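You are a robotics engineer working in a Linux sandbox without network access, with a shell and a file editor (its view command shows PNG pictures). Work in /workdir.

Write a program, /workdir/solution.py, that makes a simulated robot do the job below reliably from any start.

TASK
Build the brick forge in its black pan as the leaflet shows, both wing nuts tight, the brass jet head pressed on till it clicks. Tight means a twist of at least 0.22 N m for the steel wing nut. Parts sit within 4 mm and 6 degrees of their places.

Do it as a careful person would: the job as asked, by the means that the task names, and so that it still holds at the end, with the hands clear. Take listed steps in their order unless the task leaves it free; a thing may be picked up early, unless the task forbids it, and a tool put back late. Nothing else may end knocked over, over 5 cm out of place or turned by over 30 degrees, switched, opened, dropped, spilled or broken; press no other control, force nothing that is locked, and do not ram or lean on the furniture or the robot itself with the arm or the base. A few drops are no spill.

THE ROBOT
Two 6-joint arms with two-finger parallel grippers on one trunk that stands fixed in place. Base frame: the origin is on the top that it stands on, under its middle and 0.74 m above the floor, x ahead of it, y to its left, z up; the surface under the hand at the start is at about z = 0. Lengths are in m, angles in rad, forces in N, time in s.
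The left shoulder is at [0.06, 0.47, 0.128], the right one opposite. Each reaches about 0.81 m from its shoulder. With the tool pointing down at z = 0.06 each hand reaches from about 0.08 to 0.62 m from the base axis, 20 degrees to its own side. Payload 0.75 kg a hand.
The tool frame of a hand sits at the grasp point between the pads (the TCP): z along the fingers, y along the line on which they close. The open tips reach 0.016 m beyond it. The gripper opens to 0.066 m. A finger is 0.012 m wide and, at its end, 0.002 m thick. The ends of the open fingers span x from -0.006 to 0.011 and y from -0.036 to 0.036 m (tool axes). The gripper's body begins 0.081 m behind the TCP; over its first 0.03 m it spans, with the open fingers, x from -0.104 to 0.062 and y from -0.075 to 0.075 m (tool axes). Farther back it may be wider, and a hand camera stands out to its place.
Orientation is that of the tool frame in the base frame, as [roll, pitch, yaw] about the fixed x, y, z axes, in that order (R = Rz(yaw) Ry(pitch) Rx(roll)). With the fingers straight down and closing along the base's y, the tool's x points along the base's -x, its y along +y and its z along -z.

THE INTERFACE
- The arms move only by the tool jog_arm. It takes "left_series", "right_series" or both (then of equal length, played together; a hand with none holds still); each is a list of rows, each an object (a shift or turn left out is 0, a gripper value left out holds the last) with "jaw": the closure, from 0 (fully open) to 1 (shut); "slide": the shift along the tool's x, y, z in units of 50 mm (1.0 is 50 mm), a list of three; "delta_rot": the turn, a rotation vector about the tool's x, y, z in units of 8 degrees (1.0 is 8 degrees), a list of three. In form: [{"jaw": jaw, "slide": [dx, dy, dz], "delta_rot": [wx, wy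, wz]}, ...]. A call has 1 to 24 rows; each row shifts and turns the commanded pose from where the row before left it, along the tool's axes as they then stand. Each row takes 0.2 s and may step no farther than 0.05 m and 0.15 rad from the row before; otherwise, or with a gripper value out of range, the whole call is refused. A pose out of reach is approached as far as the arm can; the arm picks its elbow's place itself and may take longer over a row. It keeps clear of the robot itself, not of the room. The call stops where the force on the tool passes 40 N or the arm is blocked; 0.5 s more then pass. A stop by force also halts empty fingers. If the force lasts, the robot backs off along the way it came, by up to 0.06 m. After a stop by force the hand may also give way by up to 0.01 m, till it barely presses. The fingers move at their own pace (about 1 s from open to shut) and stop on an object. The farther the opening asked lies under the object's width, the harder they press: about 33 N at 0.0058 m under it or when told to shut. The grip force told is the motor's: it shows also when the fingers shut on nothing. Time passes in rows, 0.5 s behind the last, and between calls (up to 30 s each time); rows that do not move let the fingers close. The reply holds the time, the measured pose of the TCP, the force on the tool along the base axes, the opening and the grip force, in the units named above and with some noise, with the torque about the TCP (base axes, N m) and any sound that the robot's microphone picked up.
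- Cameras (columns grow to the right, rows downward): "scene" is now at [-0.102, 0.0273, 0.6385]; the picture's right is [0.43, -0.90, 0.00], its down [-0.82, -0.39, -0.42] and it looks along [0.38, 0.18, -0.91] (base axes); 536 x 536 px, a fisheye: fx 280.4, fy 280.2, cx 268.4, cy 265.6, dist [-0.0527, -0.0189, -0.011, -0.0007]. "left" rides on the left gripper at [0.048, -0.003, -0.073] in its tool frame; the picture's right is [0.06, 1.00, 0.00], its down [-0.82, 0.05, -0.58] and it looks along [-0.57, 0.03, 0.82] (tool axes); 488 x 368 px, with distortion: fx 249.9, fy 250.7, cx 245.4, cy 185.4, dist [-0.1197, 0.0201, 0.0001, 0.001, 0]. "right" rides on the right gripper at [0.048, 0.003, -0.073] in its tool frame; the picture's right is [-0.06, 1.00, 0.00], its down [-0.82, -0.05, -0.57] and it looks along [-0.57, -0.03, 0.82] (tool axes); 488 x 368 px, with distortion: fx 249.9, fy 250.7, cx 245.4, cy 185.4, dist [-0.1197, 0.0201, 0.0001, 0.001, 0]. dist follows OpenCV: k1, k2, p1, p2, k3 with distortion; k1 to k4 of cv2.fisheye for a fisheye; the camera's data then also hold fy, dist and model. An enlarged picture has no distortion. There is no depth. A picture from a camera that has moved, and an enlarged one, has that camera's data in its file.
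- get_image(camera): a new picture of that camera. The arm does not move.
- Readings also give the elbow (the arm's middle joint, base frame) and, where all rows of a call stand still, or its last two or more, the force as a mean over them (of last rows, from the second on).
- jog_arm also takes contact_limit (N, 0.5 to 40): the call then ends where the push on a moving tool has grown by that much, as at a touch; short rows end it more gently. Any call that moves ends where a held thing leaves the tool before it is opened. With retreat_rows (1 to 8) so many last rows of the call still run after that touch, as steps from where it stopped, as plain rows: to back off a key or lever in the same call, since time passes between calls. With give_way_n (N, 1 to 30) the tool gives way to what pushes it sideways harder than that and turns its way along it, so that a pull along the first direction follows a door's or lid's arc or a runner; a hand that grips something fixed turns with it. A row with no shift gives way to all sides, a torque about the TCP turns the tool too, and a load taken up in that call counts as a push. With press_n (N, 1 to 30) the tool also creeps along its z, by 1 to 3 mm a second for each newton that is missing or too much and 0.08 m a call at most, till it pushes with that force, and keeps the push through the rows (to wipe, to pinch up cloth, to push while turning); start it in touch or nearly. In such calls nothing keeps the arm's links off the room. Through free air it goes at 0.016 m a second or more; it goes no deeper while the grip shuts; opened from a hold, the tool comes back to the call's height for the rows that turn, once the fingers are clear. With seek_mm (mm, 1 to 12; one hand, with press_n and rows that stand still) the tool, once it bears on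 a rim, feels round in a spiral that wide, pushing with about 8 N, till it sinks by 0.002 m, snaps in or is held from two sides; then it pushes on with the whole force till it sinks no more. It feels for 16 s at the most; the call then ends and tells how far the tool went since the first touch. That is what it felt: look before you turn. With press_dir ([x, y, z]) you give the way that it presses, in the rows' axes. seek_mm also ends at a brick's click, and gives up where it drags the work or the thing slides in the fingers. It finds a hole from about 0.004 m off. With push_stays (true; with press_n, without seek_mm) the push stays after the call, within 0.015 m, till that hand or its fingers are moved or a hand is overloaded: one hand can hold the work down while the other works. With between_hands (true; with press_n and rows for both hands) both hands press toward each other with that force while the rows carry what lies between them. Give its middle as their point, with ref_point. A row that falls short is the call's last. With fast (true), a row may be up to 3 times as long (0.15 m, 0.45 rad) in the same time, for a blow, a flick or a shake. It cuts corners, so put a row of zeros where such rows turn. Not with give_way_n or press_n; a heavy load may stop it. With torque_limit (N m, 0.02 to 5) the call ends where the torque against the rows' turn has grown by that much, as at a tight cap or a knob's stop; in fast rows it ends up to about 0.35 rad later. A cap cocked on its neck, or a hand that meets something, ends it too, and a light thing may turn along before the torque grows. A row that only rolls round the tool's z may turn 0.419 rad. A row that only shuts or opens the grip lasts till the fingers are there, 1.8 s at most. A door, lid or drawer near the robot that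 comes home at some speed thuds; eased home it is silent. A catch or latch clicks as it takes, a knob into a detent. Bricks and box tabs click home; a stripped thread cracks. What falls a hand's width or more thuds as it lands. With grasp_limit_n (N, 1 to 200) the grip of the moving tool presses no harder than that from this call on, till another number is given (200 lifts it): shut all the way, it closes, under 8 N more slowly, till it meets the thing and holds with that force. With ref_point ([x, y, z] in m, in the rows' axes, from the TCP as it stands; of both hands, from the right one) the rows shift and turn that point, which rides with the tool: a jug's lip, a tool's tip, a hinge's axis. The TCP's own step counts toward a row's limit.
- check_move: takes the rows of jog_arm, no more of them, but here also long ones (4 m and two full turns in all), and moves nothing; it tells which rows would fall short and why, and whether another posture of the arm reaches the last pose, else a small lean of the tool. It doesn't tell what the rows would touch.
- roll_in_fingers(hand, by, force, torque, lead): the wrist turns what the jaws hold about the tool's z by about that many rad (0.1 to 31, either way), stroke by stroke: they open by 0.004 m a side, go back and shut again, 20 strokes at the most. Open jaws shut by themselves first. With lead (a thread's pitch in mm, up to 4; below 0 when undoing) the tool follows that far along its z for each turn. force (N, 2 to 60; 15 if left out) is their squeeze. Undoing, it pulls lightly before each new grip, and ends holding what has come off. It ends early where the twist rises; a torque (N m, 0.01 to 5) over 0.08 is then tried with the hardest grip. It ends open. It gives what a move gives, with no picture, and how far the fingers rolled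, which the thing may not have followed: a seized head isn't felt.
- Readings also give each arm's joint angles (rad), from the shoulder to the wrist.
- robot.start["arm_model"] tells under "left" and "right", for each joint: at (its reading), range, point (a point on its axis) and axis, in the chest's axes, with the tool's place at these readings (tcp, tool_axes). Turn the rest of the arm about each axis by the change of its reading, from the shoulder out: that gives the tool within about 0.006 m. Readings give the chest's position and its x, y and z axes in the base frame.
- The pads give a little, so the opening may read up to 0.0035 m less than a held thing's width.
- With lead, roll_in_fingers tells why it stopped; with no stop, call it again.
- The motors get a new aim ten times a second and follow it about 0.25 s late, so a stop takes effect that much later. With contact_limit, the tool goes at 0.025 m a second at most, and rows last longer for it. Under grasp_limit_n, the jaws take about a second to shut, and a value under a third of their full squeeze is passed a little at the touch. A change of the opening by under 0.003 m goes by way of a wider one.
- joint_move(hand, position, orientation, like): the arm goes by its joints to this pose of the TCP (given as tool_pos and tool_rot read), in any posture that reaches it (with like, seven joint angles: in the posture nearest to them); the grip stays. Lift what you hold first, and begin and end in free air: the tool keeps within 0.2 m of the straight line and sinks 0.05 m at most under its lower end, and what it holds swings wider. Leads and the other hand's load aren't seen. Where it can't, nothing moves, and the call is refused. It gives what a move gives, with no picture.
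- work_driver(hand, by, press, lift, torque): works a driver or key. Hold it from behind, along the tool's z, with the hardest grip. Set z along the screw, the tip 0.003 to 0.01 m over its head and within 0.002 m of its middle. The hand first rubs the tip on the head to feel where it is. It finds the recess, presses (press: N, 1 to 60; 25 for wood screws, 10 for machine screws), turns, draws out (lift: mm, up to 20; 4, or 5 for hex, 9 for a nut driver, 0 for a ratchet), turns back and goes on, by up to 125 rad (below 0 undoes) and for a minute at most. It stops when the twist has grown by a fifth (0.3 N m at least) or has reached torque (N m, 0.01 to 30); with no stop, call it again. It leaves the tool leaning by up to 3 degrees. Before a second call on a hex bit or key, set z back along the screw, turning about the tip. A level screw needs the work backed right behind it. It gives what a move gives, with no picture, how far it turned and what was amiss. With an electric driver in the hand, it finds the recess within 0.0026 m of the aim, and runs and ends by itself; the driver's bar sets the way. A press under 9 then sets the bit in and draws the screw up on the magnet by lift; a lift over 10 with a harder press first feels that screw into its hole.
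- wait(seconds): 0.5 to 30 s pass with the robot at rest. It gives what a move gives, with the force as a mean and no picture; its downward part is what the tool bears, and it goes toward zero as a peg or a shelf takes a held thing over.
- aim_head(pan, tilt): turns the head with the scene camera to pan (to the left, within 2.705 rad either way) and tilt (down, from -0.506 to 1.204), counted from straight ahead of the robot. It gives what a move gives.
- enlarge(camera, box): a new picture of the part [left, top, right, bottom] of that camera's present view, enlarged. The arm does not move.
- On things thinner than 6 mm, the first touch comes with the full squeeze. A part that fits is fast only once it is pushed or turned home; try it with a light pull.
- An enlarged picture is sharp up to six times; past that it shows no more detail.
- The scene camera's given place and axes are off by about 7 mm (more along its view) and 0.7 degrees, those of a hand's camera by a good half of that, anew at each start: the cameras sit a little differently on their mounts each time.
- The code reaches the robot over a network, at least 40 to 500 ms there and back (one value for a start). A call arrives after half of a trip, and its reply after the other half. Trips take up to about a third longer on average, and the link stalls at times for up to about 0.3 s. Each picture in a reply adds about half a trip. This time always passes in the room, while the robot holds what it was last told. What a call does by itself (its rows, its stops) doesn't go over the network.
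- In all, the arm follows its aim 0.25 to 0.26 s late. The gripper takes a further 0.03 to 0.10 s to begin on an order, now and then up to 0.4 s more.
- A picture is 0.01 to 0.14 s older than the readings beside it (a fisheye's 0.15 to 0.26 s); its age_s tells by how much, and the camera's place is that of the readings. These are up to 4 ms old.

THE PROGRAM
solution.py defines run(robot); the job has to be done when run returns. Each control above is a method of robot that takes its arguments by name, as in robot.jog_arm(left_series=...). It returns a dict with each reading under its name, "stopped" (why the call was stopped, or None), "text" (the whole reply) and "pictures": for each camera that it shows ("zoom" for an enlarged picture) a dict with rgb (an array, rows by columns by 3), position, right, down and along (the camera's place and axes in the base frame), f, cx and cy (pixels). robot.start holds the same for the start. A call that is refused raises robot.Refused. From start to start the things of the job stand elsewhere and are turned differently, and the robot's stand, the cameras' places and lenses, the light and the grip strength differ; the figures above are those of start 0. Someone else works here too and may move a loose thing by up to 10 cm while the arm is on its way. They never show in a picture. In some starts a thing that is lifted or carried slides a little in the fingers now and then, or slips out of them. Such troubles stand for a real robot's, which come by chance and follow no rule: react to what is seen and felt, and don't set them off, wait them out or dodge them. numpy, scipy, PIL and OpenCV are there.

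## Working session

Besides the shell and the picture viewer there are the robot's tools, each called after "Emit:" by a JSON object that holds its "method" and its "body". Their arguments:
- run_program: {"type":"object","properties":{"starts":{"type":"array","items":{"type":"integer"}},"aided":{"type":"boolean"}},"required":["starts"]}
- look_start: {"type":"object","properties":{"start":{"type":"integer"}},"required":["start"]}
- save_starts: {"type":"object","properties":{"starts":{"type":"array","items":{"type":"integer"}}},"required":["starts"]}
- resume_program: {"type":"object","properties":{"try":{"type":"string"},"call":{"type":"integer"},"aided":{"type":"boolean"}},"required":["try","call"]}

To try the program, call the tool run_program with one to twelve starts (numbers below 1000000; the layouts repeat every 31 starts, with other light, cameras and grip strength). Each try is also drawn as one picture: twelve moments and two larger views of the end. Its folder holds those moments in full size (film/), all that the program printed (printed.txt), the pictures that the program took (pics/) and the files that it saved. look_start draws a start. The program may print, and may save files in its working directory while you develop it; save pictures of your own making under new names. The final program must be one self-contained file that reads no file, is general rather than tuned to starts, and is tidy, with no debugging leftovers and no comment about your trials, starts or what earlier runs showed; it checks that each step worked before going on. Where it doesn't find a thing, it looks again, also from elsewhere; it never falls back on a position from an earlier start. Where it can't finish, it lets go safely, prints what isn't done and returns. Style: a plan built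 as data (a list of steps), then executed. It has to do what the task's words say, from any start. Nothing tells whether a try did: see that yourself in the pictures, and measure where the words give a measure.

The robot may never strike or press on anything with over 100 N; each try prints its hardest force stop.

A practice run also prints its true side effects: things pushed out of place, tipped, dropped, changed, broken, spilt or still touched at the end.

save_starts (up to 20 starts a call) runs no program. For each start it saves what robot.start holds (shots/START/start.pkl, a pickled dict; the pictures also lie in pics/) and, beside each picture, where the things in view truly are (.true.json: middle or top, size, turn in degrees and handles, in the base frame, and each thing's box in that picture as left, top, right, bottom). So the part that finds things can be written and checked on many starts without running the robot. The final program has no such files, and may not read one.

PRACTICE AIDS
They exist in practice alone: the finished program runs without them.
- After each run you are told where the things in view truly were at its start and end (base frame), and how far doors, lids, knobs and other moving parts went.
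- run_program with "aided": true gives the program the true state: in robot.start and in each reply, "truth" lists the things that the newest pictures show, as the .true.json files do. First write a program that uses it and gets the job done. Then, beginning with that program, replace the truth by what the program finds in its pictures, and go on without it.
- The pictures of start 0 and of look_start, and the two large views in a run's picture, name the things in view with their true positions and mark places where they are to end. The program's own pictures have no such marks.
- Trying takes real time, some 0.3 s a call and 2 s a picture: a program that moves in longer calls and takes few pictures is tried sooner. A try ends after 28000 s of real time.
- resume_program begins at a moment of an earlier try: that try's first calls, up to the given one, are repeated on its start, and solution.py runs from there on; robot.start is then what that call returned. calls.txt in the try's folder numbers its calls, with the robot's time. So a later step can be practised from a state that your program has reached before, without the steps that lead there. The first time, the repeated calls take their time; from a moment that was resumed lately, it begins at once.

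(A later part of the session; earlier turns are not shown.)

```bash
cd /workdir; cat src/p2*.py src/p3*.py
```

```text
# ---------------------------------------------------------------- fitting shapes to pictures

Edges = namedtuple('Edges', 'points pixels normals steps weights')
Fit = namedtuple('Fit', 'motion information pull share count')
SHADOW = 0.13       # this near a hand's camera, all faces of a thing look alike in the hand's shadow


class View:
    """An enlarged (pinhole) picture.  T is the camera's pose as now believed."""

    def __init__(self, camera, picture):
        self.camera, self.rgb = camera, np.asarray(picture['rgb'])
        self.f, self.centre = picture['f'], np.array([picture['cx'], picture['cy']])
        axes = np.array([picture['right'], picture['down'], picture['along']]).T
        self.T = self.told = pose(Rotation.from_matrix(axes).as_matrix(), picture['position'])
        self.size = np.array(self.rgb.shape[1::-1])

    def project(self, points):
        Q = apply(inv(self.T), points)
        return Q[..., :2] / np.maximum(Q[..., 2:], 1e-3) * self.f + self.centre

    def inside(self, pixels, margin=6):
        return ((pixels > margin) & (pixels < self.size - 1 - margin)).all(-1)

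    def rays(self, pixels):
        return unit(np.c_[(pixels - self.centre) / self.f, np.ones(len(pixels))] @ self.T[:3, :3].T)

    def cast(self, pixels, scene):
        """Depth, solid (its id) and expected colour features at these pixels."""
        rays, eye = self.rays(pixels), self.T[:3, 3]
        depth, owner = np.full(len(rays), np.inf), np.zeros(len(rays), np.int64)
        colour = np.tile(features(COLOURS['room']), (len(rays), 1))
        for T, solids in scene:
            origin, local = (eye - T[:3, 3]) @ T[:3, :3], rays @ T[:3, :3]
            for solid in solids:
                k, t, normals = solid.hit(origin, local)
                nearer = t < depth[k]
                k = k[nearer]
                depth[k], owner[k] = t[nearer], id(solid)
                light = np.where(depth[k] > SHADOW, np.maximum(normals[nearer] @ T[2, :3], 0), 0.9)
                colour[k] = solid.colour + np.outer(light - 1, (0.45, 0, 0))
        return depth, owner, colour

    def edges(self, T, solids, scene, count=220):
        """Points on the visible edges of a shape at T, with the colour step expected across each."""
        eye, rows = apply(inv(T), self.T[:3, 3]), []
        for solid in (solid for solid in solids if solid.weight):
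            a, b, n1, n2 = solid.edges
            front1, front2, bend = ((eye - a) * n1).sum(1) > 0, ((eye - a) * n2).sum(1) > 0, (n1 * n2).sum(1)
            outward = unit(np.cross(b - a, eye - a))
            outward *= np.sign(((n1 + n2) * outward).sum(1))[:, None]
            corner = (n1 + n2) / (1 + bend[:, None])
            inset = solid.rounding * (np.where((front1 ^ front2)[:, None], outward, unit(corner)) - corner)
            shown = (front1 ^ front2) | (front1 & front2 & (bend < 0.8) & solid.matt)
            rows.append((a[shown], b[shown], inset[shown], np.full(shown.sum(), solid.weight), np.full(shown.sum(), id(solid))))
        a, b, inset, weights, owners = map(np.concatenate, zip(*rows))
        lengths = np.linalg.norm(self.project(apply(T, a)) - self.project(apply(T, b)), axis=1).clip(1e-6, 900)
        ends = np.cumsum(lengths)
        marks = np.arange(1.0, lengths.sum(), np.clip(lengths.sum() / count, 2.5, 9))
        k = np.searchsorted(ends, marks)
        points = b[k] + ((ends[k] - marks) / lengths[k])[:, None] * (a - b)[k]
        world = apply(T, points)
        pixels = self.project(world)
        keep = self.inside(pixels) & ((world - self.T[:3, 3]) @ self.T[:3, 2] > 0.02)
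        k, points, world, pixels = k[keep], points[keep], world[keep], pixels[keep]
        normals = unit(self.project(apply(T, points + 1e-4 * unit(b - a)[k])) - pixels)[:, ::-1] * (1, -1)
        probes = np.vstack([pixels, pixels - 2 * normals, pixels + 2 * normals])
        depth, owner, colour = (np.split(found, 3) for found in self.cast(probes, [(T, solids)] + scene))
        steps = colour[2] - colour[1]
        keep = ((depth[0] > np.linalg.norm(world - self.T[:3, 3], axis=1) - 5e-4) & np.isfinite(steps[:, 0])
                & ((owner[1] == owners[k]) | (owner[2] == owners[k])) & ((owner[1] != owner[2]) | (depth[0] > SHADOW)))
        weights = weights[k] * np.where(world[:, 2] < 0.001, 0.3, 1)
        points = (points + inset[k])[keep]
        return Edges(points, self.project(apply(T, points)), normals[keep], steps[keep], weights[keep])

    def jacobian(self, T, points, directions):
        """Pixels that points move along directions for a small motion of their body, in its own axes."""
        C = inv(self.T) @ T
        Q = apply(C, points)
        g = (np.c_[directions, -(directions * Q[:, :2]).sum(1) / Q[:, 2]] * (self.f / Q[:, 2:])) @ C[:3, :3]
        return np.c_[g, np.cross(points, g)]

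    def match(self, edges, reach):
        """Offset along its normal and quality (0 to 1) of the picture's edge nearest to each model edge."""
        offsets = np.arange(-reach - 2, reach + 2.01, 0.5)
        line = edges.pixels[:, None] + offsets[:, None] * edges.normals[:, None]
        along = (edges.normals[:, ::-1] * (-1, 1))[:, None]
        image = self.rgb.astype(np.float32)
        profile = np.mean([cv2.remap(image, (line + k * along).astype(np.float32), None, cv2.INTER_LINEAR,
                                     borderMode=cv2.BORDER_REPLICATE) for k in (-1.5, 0, 1.5)], 0)
        F, offsets, rows = features(profile), offsets[4:-4], np.arange(len(line))
        jumps = F[:, 8:] - F[:, :-8]
        signed = np.linalg.norm(edges.steps, axis=1) > 0.1
        score = np.where(signed[:, None], np.einsum('nkc,nc->nk', jumps, unit(edges.steps)), np.linalg.norm(jumps, axis=2))
        best = np.argmax(score * np.exp(-(offsets / reach) ** 2), 1)
        light = (profile / 255) ** 2
        slope = np.einsum('nkc,nc->nk', light[:, 6:-2] - light[:, 2:-6], unit(light[rows, best + 8] - light[rows, best]))
        near = np.abs(np.arange(len(offsets)) - best[:, None]) <= 4
        peak = np.argmax(np.where(near, slope, -np.inf), 1).clip(1, len(offsets) - 2)
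        y0, y1, y2 = (slope[rows, peak + k] for k in (-1, 0, 1))
        sharp = (y1 >= y0) & (y1 >= y2)
        fine = np.where(sharp, 0.25 * (y0 - y2) / np.minimum(y0 - 2 * y1 + y2, -1e-9), 0)
        return offsets[peak] + fine, sharp * np.clip((score[rows, best] - 0.04) / 0.2, 0, 1) * np.where(signed, 1, 0.3)

    def search(self, T, edges, prior):
        """The motion within the prior that lays the edges best on the picture, by a shrinking random search."""
        use = np.linalg.norm(edges.steps, axis=1) > 0.25
        points, pixels, normals, steps, weights = (field[use] for field in edges)
        if len(points) < 12:
            return np.zeros(6)
        root = np.linalg.cholesky(prior + 1e-14 * np.eye(6))
        J = np.stack([self.jacobian(T, points, np.tile(d, (len(points), 1))) @ root for d in np.eye(2)])
        blur = np.clip(np.sqrt(np.percentile((J ** 2).sum((0, 2)), 80)) / 4, 1.5, 8)
        expected = (steps / np.maximum((steps ** 2).sum(1, keepdims=True), 0.1)).astype(np.float32)
        random, mean, scale, F = np.random.default_rng(0), np.zeros(6), np.eye(6), features(self.rgb)
        for trials in (1200, 800, 400, 400, 300, 300, 200, 200):
            smooth = cv2.GaussianBlur(F, (0, 0), blur) * np.float32(0.31 * np.hypot(blur, 1))
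            z = np.vstack([mean, mean + random.standard_normal((trials, 6)) @ scale.T])
            where = (pixels + np.einsum('dnk,tk->tnd', J, z)).astype(np.float32)
            seen = sum(normals[:, d] * np.einsum('tnc,nc->tn', cv2.remap(cv2.Sobel(smooth, -1, 1 - d, d), where, None,
                                                                         cv2.INTER_LINEAR), expected) for d in (0, 1))
            score = np.clip(seen, -0.2, 1) @ weights / weights.sum() - 0.004 * (z ** 2).sum(1)
            elite = z[np.argsort(-score)[:24]]
            mean = elite[:8].mean(0)
            scale = np.linalg.cholesky((elite - mean).T @ (elite - mean) / 20 + 0.1 * scale @ scale.T + 1e-6 * np.eye(6))
            blur = max(1.5, 0.75 * blur)
        return root @ mean

    def fit(self, T, solids, scene, prior):
        """Fits a shape expected at T, give or take the prior.  None where too little of it shows."""
        edges = self.edges(T, solids, scene)
        if len(edges.points) < 14:
            return None
        J = self.jacobian(T, edges.points, edges.normals)
        doubt = np.sqrt(np.percentile(((J @ prior) * J).sum(1), 80))
        motion = self.search(T, edges, prior) if doubt > 2.5 else np.zeros(6)
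        for reach, again in ((6, doubt > 2.5), (4, False), (3, True), (2.5, False)):
            here = T @ twist(motion)
            if again:
                edges = self.edges(here, solids, scene)
                if len(edges.points) < 14:
                    return None
            edges = edges._replace(pixels=self.project(apply(here, edges.points)))
            offsets, quality = self.match(edges, reach)
            J = self.jacobian(here, edges.points, edges.normals)
            residual, target = offsets, offsets + J @ motion
            for _ in range(3):
                w = edges.weights * quality / (1 + (3.5 * residual / reach) ** 2) / 1.2 ** 2
                information, pull = J.T @ (w[:, None] * J), J.T @ (w * target)
                motion = prior @ np.linalg.solve(np.eye(6) + information @ prior, pull)
                residual = target - J @ motion
        telling = edges.weights * np.clip(np.linalg.norm(edges.steps, axis=1) / 0.6, 0.05, 1)
        share = telling @ (quality / (1 + (residual / 1.5) ** 4)) / telling.sum()
        return Fit(motion, information, pull, share, telling.sum())


# ---------------------------------------------------------------- arms

UPPER_ARM, FOREARM, HAND = np.array([0.06, 0, 0.3]), 0.3, 0.2
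LIMITS = np.array([[-3.0, -1.7, 0.45, -1.8, 0.25, -2.98], [3.0, 1.15, 3.0, 1.8, 2.14, 2.98]])
JOINT_AXES = np.array([Z, Y, Y, Z, Y, Z])
LINKS = np.array([0 * Z, UPPER_ARM, 0 * Z, FOREARM * Z, 0 * Z, HAND * Z])
OPEN = 0.066
STRENGTH = 10.8     # N m of weight that a shoulder can still raise; more it can only hold or let down


def forward(side, q):
    """Frames of the six joints and of the tool for joint angles q (one set or a stack)."""
    frames, T = [], pose(p=SHOULDERS[side])
    for axis, link, angle in zip(JOINT_AXES, LINKS, np.moveaxis(q, -1, 0)):
        frames.append(T @ turn(axis, angle))
        T = frames[-1] @ pose(p=link)
    return frames + [T]


def backward(side, T):
    """Joint angles for tool poses; out of reach, the elbow comes out straight and so beyond LIMITS."""
    wrist = T[..., :3, 3] - HAND * T[..., :3, 2] - SHOULDERS[side]
    waist = np.arctan2(wrist[..., 1], wrist[..., 0])
    d, upper = np.linalg.norm(wrist, axis=-1), np.linalg.norm(UPPER_ARM)
    slope = np.arccos(wrist[..., 2] / d)
    shoulder = slope - np.arccos(np.clip((upper ** 2 + d ** 2 - FOREARM ** 2) / (2 * upper * d), -1, 1))
    forearm = slope + np.arccos(np.clip((FOREARM ** 2 + d ** 2 - upper ** 2) / (2 * FOREARM * d), -1, 1))
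    shoulder = shoulder - np.arctan2(UPPER_ARM[0], UPPER_ARM[2])
    R = (inv(turn(Z, waist) @ turn(Y, forearm)) @ T)[..., :3, :3]
    return np.stack([waist, shoulder, forearm - shoulder, np.arctan2(R[..., 1, 2], R[..., 0, 2]),
                     np.arccos(np.clip(R[..., 2, 2], -1, 1)), np.arctan2(R[..., 2, 1], -R[..., 2, 0])], -1)


def screws(frames, about):
    """Shift of the point about, and turn, for a unit turn of each joint (one column each)."""
    axes = np.array([frame[:3, :3] @ axis for frame, axis in zip(frames, JOINT_AXES)])
    return np.vstack([np.cross(axes, about - np.array(frames)[:6, :3, 3]).T, axes.T])


def gravity(side, q, load):
    """Torque of the weight about each joint (N m)."""
    f = forward(side, q)
    p = [frame[..., :3, 3] for frame in f]
    masses = ((1, 0.8, 0.35 * p[1] + 0.65 * p[2]), (2, 0.75, (p[2] + p[4]) / 2), (4, 0.75, 0.55 * p[4] + 0.45 * p[6]), (5, load, p[6]))
    return np.stack([sum((np.cross(at - p[j], -9.81 * mass * Z) * (f[j][..., :3, :3] @ JOINT_AXES[j])).sum(-1)
                         for link, mass, at in masses if link >= j) for j in range(6)], -1)


def strain(side, q, load):
    """Cost of holding a load at the joint angles q: it rises steeply near the shoulder's strength."""
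    spare = STRENGTH - gravity(side, q, load)[..., 1]
    return 0.4 * np.maximum(0.8 - spare, 0) + 5 * np.maximum(0.2 - spare, 0)


class Arm:
    """Moves one arm by its joints, making up for their sag and for the dead band of their friction."""

    SAG = np.array([0, -0.16, -0.15, -0.65, -0.45, 0]) * DEG        # per N m
    BAND = np.array([0.14, 0.12, 0.12, 0.08, 0.2, 0.13]) * DEG
    BAND_PER_LOAD = np.array([0, 0.09, 0.065, 0, 0, 0]) * DEG       # per N m
    GRAIN = np.array([4, 4, 6, 12, 10, 18]) * 1e-4                  # smaller errors are lost in the readings
    TRUST = np.array([8, 8, 8, 0.7, 0.7, 0.7])                      # in the tool's readings against the joints'
    SENSE = dict(left=np.array([-1, 1, 1, -1, 1, -1]), right=np.ones(6))

    def __init__(self, robot, side):
        self.robot, self.side, self.load, self.clicked = robot, side, 0.0, False
        self.read(robot.start)
        self.command, self.way, self.bias, self.synced = self.q.copy(), np.zeros(6), np.zeros(6), False

    def read(self, reply):
        def get(name):
            return np.array(reply[f'{self.side}_{name}'])

        q = get('joint angles')[[0, 1, 3, 4, 5, 6]] * self.SENSE[self.side]
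        frames, told = forward(self.side, q), Rotation.from_euler('xyz', get('tool_rot')).as_matrix()
        miss = np.r_[get('tool_pos') - frames[-1][:3, 3], rotvec(told @ frames[-1][:3, :3].T)]
        J = screws(frames, get('tool_pos')) * self.TRUST[:, None]
        self.q = q + np.linalg.solve(J.T @ J + np.eye(6), J.T @ (self.TRUST * miss))
        self.opening, self.force, self.torque = float(get('opening')), get('contact_force'), get('torque')
        self.reply, self.clicked = reply, self.clicked or any(word in str(reply.get('heard')) for word in ('snap', 'click'))

    def rest(self, seconds=0.5):
        self.read(self.robot.wait(seconds=seconds))

    def lag(self, q, way):
        """How far the command has to lie beyond q for joints that move the given way."""
        torque = gravity(self.side, q, self.load)
        return self.SAG * torque + way * (self.BAND + self.BAND_PER_LOAD * np.abs(torque))

    def rows(self, commands):
        Ts = forward(self.side, commands)[-1]
        return [dict(slide=(step[:3] / 0.05).tolist(), delta_rot=(step[3:] / (8 * DEG)).tolist())
                for step in map(untwist, inv(Ts[:-1]) @ Ts[1:])]

    def rows_to(self, commands):
        """The rows, 0.2 s each, that take the command through these joint angles."""
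        rows = []
        for command in commands:
            ends = forward(self.side, np.array([self.command, command]))[-1]
            step = untwist(inv(ends[0]) @ ends[1])
            pieces = int(max(np.linalg.norm(step[:3]) / 0.044, np.linalg.norm(step[3:]) / 0.135)) + 1
            rows += self.rows(np.linspace(self.command, command, pieces + 1))
            self.command = command
        return rows

    def rows_to_hold(self):
        """Rows that take the command back to the middle of the dead band, so that shaking does not move the joints on."""
        surplus, self.way = self.lag(self.q, self.way) - self.lag(self.q, 0), np.zeros(6)
        return self.rows_to([self.command - surplus]) if surplus.any() else []

    def jog(self, rows, **options):
        """Plays rows; returns why they stopped early, or None.  After a stop, the robot's command can only be guessed."""
        for first in range(0, len(rows), 24):
            try:
                self.read(self.robot.jog_arm(**{f'{self.side}_series': rows[first:first + 24]}, **options))
                stopped = self.reply['stopped'] or ('short of reach' if 'out of reach' in self.reply['text'] else None)
            except self.robot.Refused as refusal:
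                stopped = f'refused ({refusal})'
            if stopped:
                self.command, self.way, self.bias, self.synced = self.q + self.lag(self.q, 0), np.zeros(6), np.zeros(6), False
                return stopped
        return None

    def barred(self, qs):
        """Whether the robot's guard of its own body would keep the arm from going through the joint angles qs."""
        rows = self.rows(np.vstack([self.command, qs + self.lag(qs, 0)]))
        return 'meet the robot' in self.robot.check_move(**{f'{self.side}_series': rows})['text']

    def sync(self):
        """Makes the guessed command the robot's own.  The hand has to be in free air."""
        if not self.synced:
            self.command, self.bias, self.synced = self.q + self.lag(self.q, self.way), np.zeros(6), True
            T = forward(self.side, self.command)[-1]
            self.read(self.robot.joint_move(hand=self.side, position=T[:3, 3].tolist(),
                                            orientation=Rotation.from_matrix(T[:3, :3]).as_euler('xyz').tolist(),
                                            like=list(self.reply[f'{self.side}_joint angles'])))

    def roll(self, angle, step=0.4, **options):
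        """Turns the last joint alone; above zero it tightens."""
        rows, count = self.rows_to_hold(), int(abs(angle) / step) + 1
        self.command = self.command + np.r_[np.zeros(5), angle]
        return self.jog(rows + [dict(delta_rot=[0, 0, float(angle / count / (8 * DEG))])] * count, **options)

    def follow(self, qs, free=True, **options):
        """Leads the joints through qs.  In free air, what they then fall short by corrects the next move."""
        start, aim, aims, ways = self.q, self.q, [], []
        for q in qs:
            moves = np.abs(q - aim) > self.GRAIN
            self.way, aim = np.where(moves, np.sign(q - aim), self.way), np.where(moves, q, aim)
            aims.append(aim)
            ways.append(self.way)
        lags = self.lag(np.array(aims), np.array(ways))
        biases = self.bias * np.exp(-np.abs(aims - start)[:, :5].max(1, keepdims=True) / 0.5)
        stopped = self.jog(self.rows_to(aims + lags + biases), **options)
        if free and not stopped:
            self.bias = (biases[-1] + (0.8 if np.abs(aim - start).max() > 0.15 else 0.55) * (aim - self.q)).clip(-2 * DEG, 2 * DEG)
            self.bias[1] = max(self.bias[1], -0.5 * DEG if self.overloaded() else -1.2 * DEG)
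        return stopped

    def overloaded(self):
        return gravity(self.side, self.q, self.load)[1] > STRENGTH

    def unload(self):
        """Stops bearing or pressing on what the hand holds, so that the hand stays where it is when it opens."""
        self.load, self.way = 0.0, np.zeros(6)
        self.jog(self.rows_to([self.q + self.lag(self.q, 0) + self.bias]))

    def grip(self, opening, **options):
        self.jog(self.rows_to_hold() + [dict(jaw=float(np.clip(1 - opening / OPEN, 0, 1)))], **options)
```

```bash
cd /workdir; cat src/p4*.py src/p5*.py
```

```text
# ---------------------------------------------------------------- what is believed about the world

PARTS = {'pan': 'pan', 'leaflet': 'leaflet', 'roof': 'roof', 'first wall': 'wall', 'second wall': 'wall', 'back wall': 'back',
         'tile': 'tile', 'door': 'door', 'jet head': 'jet', 'tube': 'tube', 'first nut': 'nut', 'second nut': 'nut'}
DRIFT = spread(1.0, 0.15)       # of a hand, beyond what its joint offsets and flex explain
FIT_FLOOR = spread(0.2, 0.12)   # error that all edges of one fit have in common


def view_pose(picture):
    return View(None, picture).told


class World:
    """Kalman filter with six numbers for each part, camera and kind of arm error."""

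    def __init__(self, robot):
        self.robot = robot
        self.arms = {side: Arm(robot, side) for side in SHOULDERS}
        self.mounts = {side: inv(forward(side, arm.q)[-1]) @ view_pose(robot.start['pictures'][side])
                       for side, arm in self.arms.items()}
        priors = {'scene': spread(np.array([7, 7, 12]), 0.7), **{name: spread(1, 1) for name in PARTS}}
        for side in self.arms:
            priors.update({(side, 'offset'): np.eye(6) * (1.3 * DEG) ** 2, (side, 'flex'): np.eye(6) * (0.12 * DEG) ** 2,
                           (side, 'base'): spread(0.6, 0.01), (side, 'drift'): DRIFT, side: spread(3.5, 0.4)})
        self.slot = {key: slice(6 * i, 6 * i + 6) for i, key in enumerate(priors)}
        self.x, self.P = np.zeros(6 * len(priors)), np.zeros((6 * len(priors),) * 2)
        for key, prior in priors.items():
            self.P[self.slot[key], self.slot[key]] = prior
        self.poses, self.holder = {}, {}    # a held part's pose is kept in its tool's frame
        self.settled = {side: forward(side, arm.q)[-1] for side, arm in self.arms.items()}
        self.head = None

    def value(self, *key):
        return self.x[self.slot[key if len(key) > 1 else key[0]]]

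    def own(self, key, block):
        J = np.zeros((6, len(self.x)))
        J[:, self.slot[key]] = block
        return J

    def age(self, side):
        """Lets the hand's drift fade and its doubt grow with the way that the hand has gone."""
        now, k = forward(side, self.arms[side].q)[-1], self.slot[side, 'drift']
        step = untwist(inv(self.settled[side]) @ now)
        keep = np.exp(-np.linalg.norm(step[:3]) / 0.4 - np.linalg.norm(step[3:]) / 4)
        self.x[k] *= keep
        self.P[k] *= keep
        self.P[:, k] *= keep
        self.P[k, k] += (1 - keep ** 2) * DRIFT
        self.settled[side] = now

    def links(self, side):
        arm = self.arms[side]
        torque = gravity(side, arm.q, arm.load)
        return forward(side, arm.q + self.value(side, 'offset') + self.value(side, 'flex') * torque), torque

    def tool_frame(self, side):
        """The tool's true pose, and how the filter's numbers move it."""
        self.age(side)
        (*joints, T), torque = self.links(side)
        drift = self.value(side, 'drift') + self.value(side, 'base')
        T = pose(rot(drift[3:]) @ T[:3, :3], T[:3, 3] + drift[:3])
        S = screws(joints, 0 * Z)
        return T, (self.own((side, 'offset'), S) + self.own((side, 'flex'), S * torque)
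                   + sum(self.own((side, kind), adjoint(pose(p=T[:3, 3]))) for kind in ('drift', 'base')))

    def frame(self, key):
        """Pose and Jacobian of a part or a camera."""
        if key == 'scene':
            side, local = None, self.head @ twist(self.value(key))
        elif key in self.arms:
            side, local = key, self.mounts[key] @ twist(self.value(key))
        else:
            side, local = self.holder.get(key), self.poses[key]
        parent, J = self.tool_frame(side) if side else (np.eye(4), 0)
        return parent @ local, J + self.own(key, adjoint(parent @ local))

    def at(self, name):
        return self.frame(name)[0]

    def tool(self, side):
        return self.tool_frame(side)[0]

    def joints(self, side, T):
        """The joint readings at which the tool truly stands at T."""
        drift = self.value(side, 'drift') + self.value(side, 'base')
        q = backward(side, pose(rot(-drift[3:]) @ T[..., :3, :3], T[..., :3, 3] - drift[:3]))
        return q - self.value(side, 'offset') - self.value(side, 'flex') * gravity(side, q, self.arms[side].load)

    def update(self, H, information, pull):
        PH = self.P @ H.T
        gain = PH @ np.linalg.inv(np.eye(len(H)) + information @ H @ PH)
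        self.x += gain @ pull
        self.P -= gain @ information @ PH.T
        self.P = (self.P + self.P.T) / 2
        for name in self.poses:
            self.poses[name] = self.poses[name] @ twist(self.value(name))
            self.x[self.slot[name]] = 0

    def belief(self):
        return self.x.copy(), self.P.copy(), dict(self.poses)

    def believe(self, belief):
        self.x, self.P, self.poses = (field.copy() for field in belief)

    def loosen(self, key, covariance):
        self.P[self.slot[key], self.slot[key]] += covariance

    def put(self, name, T, covariance):
        """Starts afresh on where a part is."""
        k = self.slot[name]
        self.poses[name], self.P[k], self.P[:, k] = T, 0, 0
        self.holder.pop(name, None)
        self.loosen(name, covariance)

    def forget(self, name):
        self.poses.pop(name, None)
        self.holder.pop(name, None)

    def hand_over(self, name, side):
        """The part rides with this hand from now on, or with none."""
        T = self.at(name)
        tool, J = self.tool_frame(side or self.holder.pop(name))
        F = np.eye(len(self.x))
        F[self.slot[name]] += (-1 if side else 1) * adjoint(inv(T)) @ J
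        self.P = F @ self.P @ F.T
        self.poses[name] = inv(tool) @ T if side else T
        if side:
            self.holder[name] = side

    def seat(self, name, base, place, covariance):
        """Starts afresh on where a part is, from its place on the part base."""
        B, J = self.frame(base)
        F = np.eye(len(self.x))
        F[self.slot[name]] = adjoint(inv(B @ place)) @ J
        self.put(name, B @ place, covariance)
        self.P = F @ self.P @ F.T
        self.loosen(name, covariance)

    def hand_solids(self, side, camera=None):
        T, half = self.tool(side), self.arms[side].opening / 2
        return [(T @ shift(y=s * half), FINGERS[s]) for s in FINGERS] + [(T, PALM + (LENS if camera != side else []))]

    def arm_solids(self, side, camera=None):
        links = self.links(side)[0]
        return self.hand_solids(side, camera) + [(links[1] @ turn(Y, 0.2), LINK), (links[2], LINK)]

    def part_solids(self, but=()):
        """All that stands on the table, but for the parts named."""
        fixtures = [(np.eye(4), TRUNK)] + ([(self.at('pan'), HOLDER)] if 'pan' in self.poses else [])
        return fixtures + [(self.at(name), SHAPES[PARTS[name]]) for name in self.poses if name not in but]

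    def scene(self, camera, but=()):
        return ([(self.poses.get('pan', shift(x=0.38)), TABLE)] + self.part_solids(but)
                + [group for side in self.arms for group in self.arm_solids(side, camera)])

    def picture(self, camera, frame):
        view = View(camera, self.robot.enlarge(camera=camera, box=[int(round(v)) for v in frame])['pictures']['zoom'])
        if camera == 'scene':
            self.head = view.told
        view.T = self.at(camera)
        return view

    def measure(self, view, name, need=0.5):
        """Fits a part in a view and learns from it.  Returns the Fit, or None where the part is hidden."""
        (view.T, JC), (T, J) = self.frame(view.camera), self.frame(name)
        H = adjoint(inv(T)) @ (J - JC)
        fit = view.fit(T, SHAPES[PARTS[name]], self.scene(view.camera, [name]), H @ self.P @ H.T + FIT_FLOOR)
        if fit and fit.share >= need:
            self.learn(H, fit)
        return fit

    def learn(self, H, fit):
        damping = np.linalg.inv(np.eye(6) + fit.information @ FIT_FLOOR)
        self.update(H, damping @ fit.information, damping @ fit.pull)


# ---------------------------------------------------------------- clearance and routes

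DOWN = turn(Y, np.pi)


def tool_pose(p, yaw=0.0, lean=0.0):
    """Fingers down and closing across the heading yaw; a lean above zero points them along that heading."""
    return pose(p=p) @ turn(Z, yaw) @ turn(Y, -lean) @ DOWN


def within_reach(side, Ts):
    q = backward(side, Ts)
    return ((q > LIMITS[0]) & (q < LIMITS[1])).all(-1)


def over_table(Ts, opening):
    fingers, palm = (Ts[:, 2, :3] @ points.T + Ts[:, 2, 3:] for points in (finger_points(opening), PALM_SKIN))
    return (fingers.min(1) > -0.001) & (palm.min(1) > 0.01)


def eased(side, Ts):
    """The tool poses, where need be leaned away from the shoulder by the least angle that brings them within reach."""
    outward = unit((Ts[..., :3, 3] - SHOULDERS[side]) * (1, 1, 0))
    result, due = Ts, ~within_reach(side, Ts)
    for lean in np.arange(1, 9) * 1.5 * DEG if due.any() else ():
        leaned = pose(rot(lean * np.cross(outward, Z)) @ Ts[..., :3, :3], Ts[..., :3, 3])
        helps = due & within_reach(side, leaned)
        result, due = np.where(helps[..., None, None], leaned, result), due & ~helps
    return result


def line(A, B, step=0.02, swing=0.1):
    """Poses from A (left out) straight to B."""
    shift_by, turn_by = B[:3, 3] - A[:3, 3], rotvec(B[:3, :3] @ A[:3, :3].T)
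    count = int(max(np.linalg.norm(shift_by) / step, np.linalg.norm(turn_by) / swing)) + 1
    u = np.arange(1, count + 1)[:, None] / count
    return pose(rot(u * turn_by) @ A[:3, :3], A[:3, 3] + u * shift_by)


def clearance(Ts, points, obstacles, horizon=0.03):
    """For each pose, the least gap between the points carried with it and the obstacles."""
    gaps, middle = np.full((len(Ts), len(points)), horizon), points.mean(0)
    reach = np.linalg.norm(points - middle, axis=1).max() + horizon
    for T, solids in obstacles:
        local = inv(T) @ Ts
        low = np.min([solid.middle - solid.half for solid in solids], 0)[:, None] - horizon
        high = np.max([solid.middle + solid.half for solid in solids], 0)[:, None] + horizon
        centres = (local[:, :3, :3] @ middle + local[:, :3, 3]).T
        near = np.flatnonzero(np.linalg.norm(centres - centres.clip(low, high), axis=0) < reach)
        cloud = local[near, :3, :3] @ points.T + local[near, :3, 3:]
        i, j = np.nonzero(((cloud > low) & (cloud < high)).all(1))
        cloud = np.ascontiguousarray(cloud[i, :, j].T)
        for solid in solids if len(i) else ():
            k = np.flatnonzero((np.abs(cloud - solid.middle[:, None]) < solid.half[:, None] + horizon).all(0))
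            gaps[near[i[k]], j[k]] = np.minimum(gaps[near[i[k]], j[k]], solid.gap(cloud[:, k]))
    return gaps.min(1)


class Terrain:
    """Height of what stands on the table, widened by a margin."""

    CELL, CORNER, CELLS = 0.003, np.array([-0.3, -0.81]), (400, 540)

    def __init__(self, obstacles, margin):
        heights = np.zeros(self.CELLS, np.float32)
        for T, solids in obstacles:
            for solid in solids:
                cells = self.cells(apply(T, solid.edges[:2].reshape(-1, 3)))
                i, j = np.mgrid[tuple(slice(a, b + 1) for a, b in zip(cells.min(0), cells.max(0)))].reshape(2, -1)
                planes = solid.planes @ inv(T)
                upward = np.where(np.abs(planes[:, 2]) < 1e-6, 1e-6, planes[:, 2])
                levels = (0.002 - (np.c_[i, j] * self.CELL + self.CORNER) @ planes[:, :2].T - planes[:, 3]) / upward
                top, bottom = levels[:, upward > 0].min(1), levels[:, upward < 0].max(1)
                heights[i, j] = np.maximum(heights[i, j], np.where(top > bottom, top - 0.002, 0))
        width = 2 * round(margin / self.CELL) + 1
        self.heights = cv2.dilate(heights, cv2.getStructuringElement(cv2.MORPH_ELLIPSE, (width, width)))

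    def cells(self, points):
        return np.rint((points[..., :2] - self.CORNER) / self.CELL).astype(int).clip(0, np.array(self.CELLS) - 1)

    def headroom(self, Ts, points):
        """For each pose, how far the points carried with it could sink before they touch."""
        cloud = apply(Ts, points)
        cells = self.cells(cloud)
        return (cloud[..., 2] - self.heights[cells[..., 0], cells[..., 1]]).min(-1)


def to_polar(side, T):
    """The wrist's bearing, distance and height from the shoulder; the tool's yaw from that bearing, its lean and roll."""
    x, y, z = T[:3, 3] - HAND * T[:3, 2] - SHOULDERS[side]
    yaw, pitch, roll = Rotation.from_matrix((T @ DOWN)[:3, :3]).as_euler('ZYX')
    return np.array([np.arctan2(y, x), np.hypot(x, y), z, wrap(yaw - np.arctan2(y, x)), pitch, roll])


def from_polar(side, v):
    bearing, distance, z, yaw, pitch, roll = v.T
    wrist = SHOULDERS[side] + np.c_[distance * np.cos(bearing), distance * np.sin(bearing), z]
    return pose(Rotation.from_euler('ZYX', np.c_[yaw + bearing, pitch, roll]).as_matrix(), wrist) @ DOWN @ shift(z=HAND)


def routes(side, A, B, points, terrain, margin, cruise=0.0, detours=60):
    """Yields ever better routes that lead the points from A to B over the terrain: three legs of tool poses each.

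    The legs go up, across and down.  The way across is the direct one or a detour, and height costs extra.
    It keeps the points at least at the height cruise where the arm can reach that high.
    """
    a, b = to_polar(side, A), to_polar(side, B)
    scale, random, best = np.array([0.45, 1, 0, 0.12, 0.25, 0.25]), np.random.default_rng(0), np.inf
    for attempt in range(detours + 1):
        share = np.sort(random.uniform(0.1, 0.9, (attempt and 1 + attempt % 2, 1)), 0)
        vias = a + share * (b - a)
        vias[:, :2] += random.normal(0, (0.15, 0.07), (len(vias), 2))
        vias[:, 3] += random.normal(0, 0.3, len(vias)) * (b[3] - a[3])
        corners = [a, *vias, b]
        v = np.vstack([a] + [np.linspace(p, q, int(np.linalg.norm((q - p) * scale) / 0.012) + 2)[1:]
                             for p, q in zip(corners, corners[1:])])
        if len(v) > best or v[:, 1].min() < 0.12:
            continue
        v[:, 2] = 0
        Ts = from_polar(side, v)
        ground = -apply(Ts, points)[..., 2].min(1)
        ceiling = np.sqrt(np.maximum(0.597 ** 2 - v[:, 1] ** 2, 0))
        need = np.maximum(margin - terrain.headroom(Ts, points), np.minimum(ground + cruise, ceiling))
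        need[[0, -1]] = np.maximum(need[[0, -1]], (a[2], b[2]))
        steps = np.arange(len(v))
        v[:, 2] = (need - 0.012 * np.maximum(np.abs(steps[:, None] - steps) - 1, 0)).max(1)
        hull = np.minimum(np.maximum.accumulate(v[:, 2]), np.maximum.accumulate(v[::-1, 2])[::-1])
        v[:, 2] = np.maximum(need, np.minimum(hull, ceiling))
        Ts = from_polar(side, v)
        cost = len(v) + (0 if cruise else np.sum(v[:, 2] - ground) / 0.05)
        if cost < best and within_reach(side, Ts).all() and np.abs(np.diff(backward(side, Ts), axis=0)).max() < 1:
            best = cost
            yield [line(A, Ts[0]), Ts[1:], line(Ts[-1], B)]
```

```bash
cd /workdir; cat src/p6*.py
```

```text
# ---------------------------------------------------------------- finding parts by their colours

def colour_masks(F):
    """Which pixels could show which colour, from their features less those of the table."""
    bright, warm, yellow = F[..., 0], F[..., 1], F[..., 1] - 1.9 * F[..., 2]
    dark, pale = (bright < -0.4) & (warm < 0.2), (bright > -0.35) & (warm < -0.25)
    masks = dict(wood=(np.abs(warm) < 0.17) & (bright > -0.35), orange=(warm > 0.22) & (yellow < 0.3), brass=yellow > 0.25,
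                 steel=warm < -0.22, iron=dark | (warm < -0.45), white=pale, paper=pale)
    return np.array([masks.get(colour, dark) for colour in COLOURS])


def samples(solids, count=160):
    """Points just inside the surface of a shape, and the numbers of their colours."""
    step = np.sqrt(max(np.prod(np.sort(solid.half)[1:]) for solid in solids)) / 5
    rows = [(solid.middle + (point - solid.middle) * np.maximum(1 - 0.0015 / solid.half, 0), list(COLOURS).index(solid.paint))
            for solid in solids for point in solid.skin(step)]
    return tuple(map(np.array, zip(*(rows[i] for i in np.random.default_rng(0).permutation(len(rows))[:count]))))


SAMPLES = {kind: samples(solids) for kind, solids in SHAPES.items()}


class Clues:
    """What the colours of a view tell beyond the things of the scene that are known already."""

    def __init__(self, view, scene):
        self.view, self.grid = view, np.stack(np.mgrid[1:view.size[1]:3, 1:view.size[0]:3][::-1], -1)
        self.depth, owner, expected = self.cast(scene)
        F, self.table = features(cv2.GaussianBlur(view.rgb, (0, 0), 0.7)), owner == id(TABLE[0])
        wood = F[self.table & (F[..., 1] > 0.6)]
        self.seen = colour_masks(F - (np.median(wood, 0) if len(wood) > 200 else features(COLOURS['wood'])))
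        self.seen[:, [0, -1]] = self.seen[:, :, [0, -1]] = False        # the rim stands for all beyond the picture
        self.bare = self.seen[0] & self.table
        self.votes = np.where(self.seen, 1, np.where(self.bare, -1.5, -0.3)).astype(np.float32)
        self.discount(expected, owner == 0)

    def cast(self, scene):
        return (cv2.resize(found.reshape(self.grid.shape[:2] + (-1,)).astype(float), self.view.size, interpolation=cv2.INTER_NEAREST)
                for found in self.view.cast(self.grid.reshape(-1, 2), scene))

    def discount(self, expected, anything=False):
        """Takes the votes from pixels whose colour is as expected."""
        known = colour_masks(expected - features(COLOURS['wood'])) | np.isnan(expected[..., 0]) | anything
        self.votes[self.seen & np.array([cv2.dilate(mask.astype(np.uint8), np.ones((7, 7))) for mask in known], bool)] = 0

    def add(self, T, solids):
        """Takes one more thing as known."""
        depth, _, expected = self.cast([(T, solids)])
        self.discount(np.where((depth < self.depth)[..., None], expected, features(COLOURS['wood'])))
        self.depth = np.minimum(depth, self.depth)

    def lookup(self, Ts, points):
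        """Rows and columns at which points carried with each pose would show, and whether nothing hides them."""
        cloud = apply(Ts, points)
        columns, rows = np.moveaxis(np.rint(self.view.project(cloud)).clip(0, self.view.size - 1).astype(int), -1, 0)
        return rows, columns, self.depth[rows, columns] > np.linalg.norm(cloud - self.view.T[:3, 3], axis=-1) - 0.008

    def support(self, Ts, kind, count=None):
        """For each pose, the mean vote for a thing of this kind there: 1 if all of it shows, 0 if it is hidden."""
        points, colours = (field[:count] for field in SAMPLES[kind])
        rows, columns, shown = self.lookup(Ts, points)
        votes = self.votes[colours, rows, columns] * shown
        return votes.sum(-1) / np.where(votes == 0, 0.3, 1).sum(-1)

    def vacant(self, T, kind):
        """Whether the bare table shows where this thing should hide it."""
        rows, columns, shown = self.lookup(T, SAMPLES[kind][0])
        return (self.bare[rows, columns] & shown).mean() > (0.55 if kind == 'nut' else 0.25)

    def sightings(self, kind, rest, terrain, yaws, count=4):
        """The best distinct poses, with their support, of a thing that lies anywhere on the terrain in the attitude rest."""
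        points = apply(rest, SAMPLES[kind][0])
        feet = np.array([(0, 0, 0), *itertools.product((-0.6, 0.6), (-0.6, 0.6), (0,))]) * points.max(0)

        def laid(spots, yaw):
            Ts = pose(rot(yaw * Z), spots)
            return pose(p=-terrain.headroom(Ts, feet)[:, None] * Z) @ Ts @ rest

        colour = np.bincount(SAMPLES[kind][1]).argmax()
        width = int(self.view.f * SHAPES[kind][0].reach / self.depth.min(initial=0.6, where=self.table)) + 2
        spots = np.mgrid[-0.09:0.74:0.004, -0.64:0.64:0.004, :1].reshape(3, -1).T
        middles = terrain.heights[tuple(terrain.cells(spots).T)] + min(points[:, 2].mean(), 0.02)
        pixels = self.view.project(spots + middles[:, None] * Z)
        spots, (columns, rows) = spots[self.view.inside(pixels, 0)], pixels[self.view.inside(pixels, 0)].astype(int).T
        spots = spots[cv2.blur(self.votes[colour].clip(0), (width, width))[rows, columns] > 0.06]
        rough = np.max([self.support(laid(spots, yaw), kind, 20) for yaw in yaws[::4]], 0)
        spots = spots[np.argsort(-rough)[:min(400, (rough > 0.05).sum())]]
        Ts = np.array([laid(spots, yaw) for yaw in yaws])
        support, Ts, found = np.array([self.support(row, kind) for row in Ts]).ravel(), Ts.reshape(-1, 4, 4), []
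        while len(found) < count and len(Ts) and support.max() > 0.2:
            best = Ts[support.argmax()]
            found.append((support.max(), best))
            turned = np.abs((Ts @ inv(rest))[:, :3, 0] @ (best @ inv(rest))[:3, 1])
            support = np.where((np.linalg.norm(Ts[:, :3, 3] - best[:3, 3], axis=1) < 0.012) & (turned < 0.3), 0, support)
        return found
```

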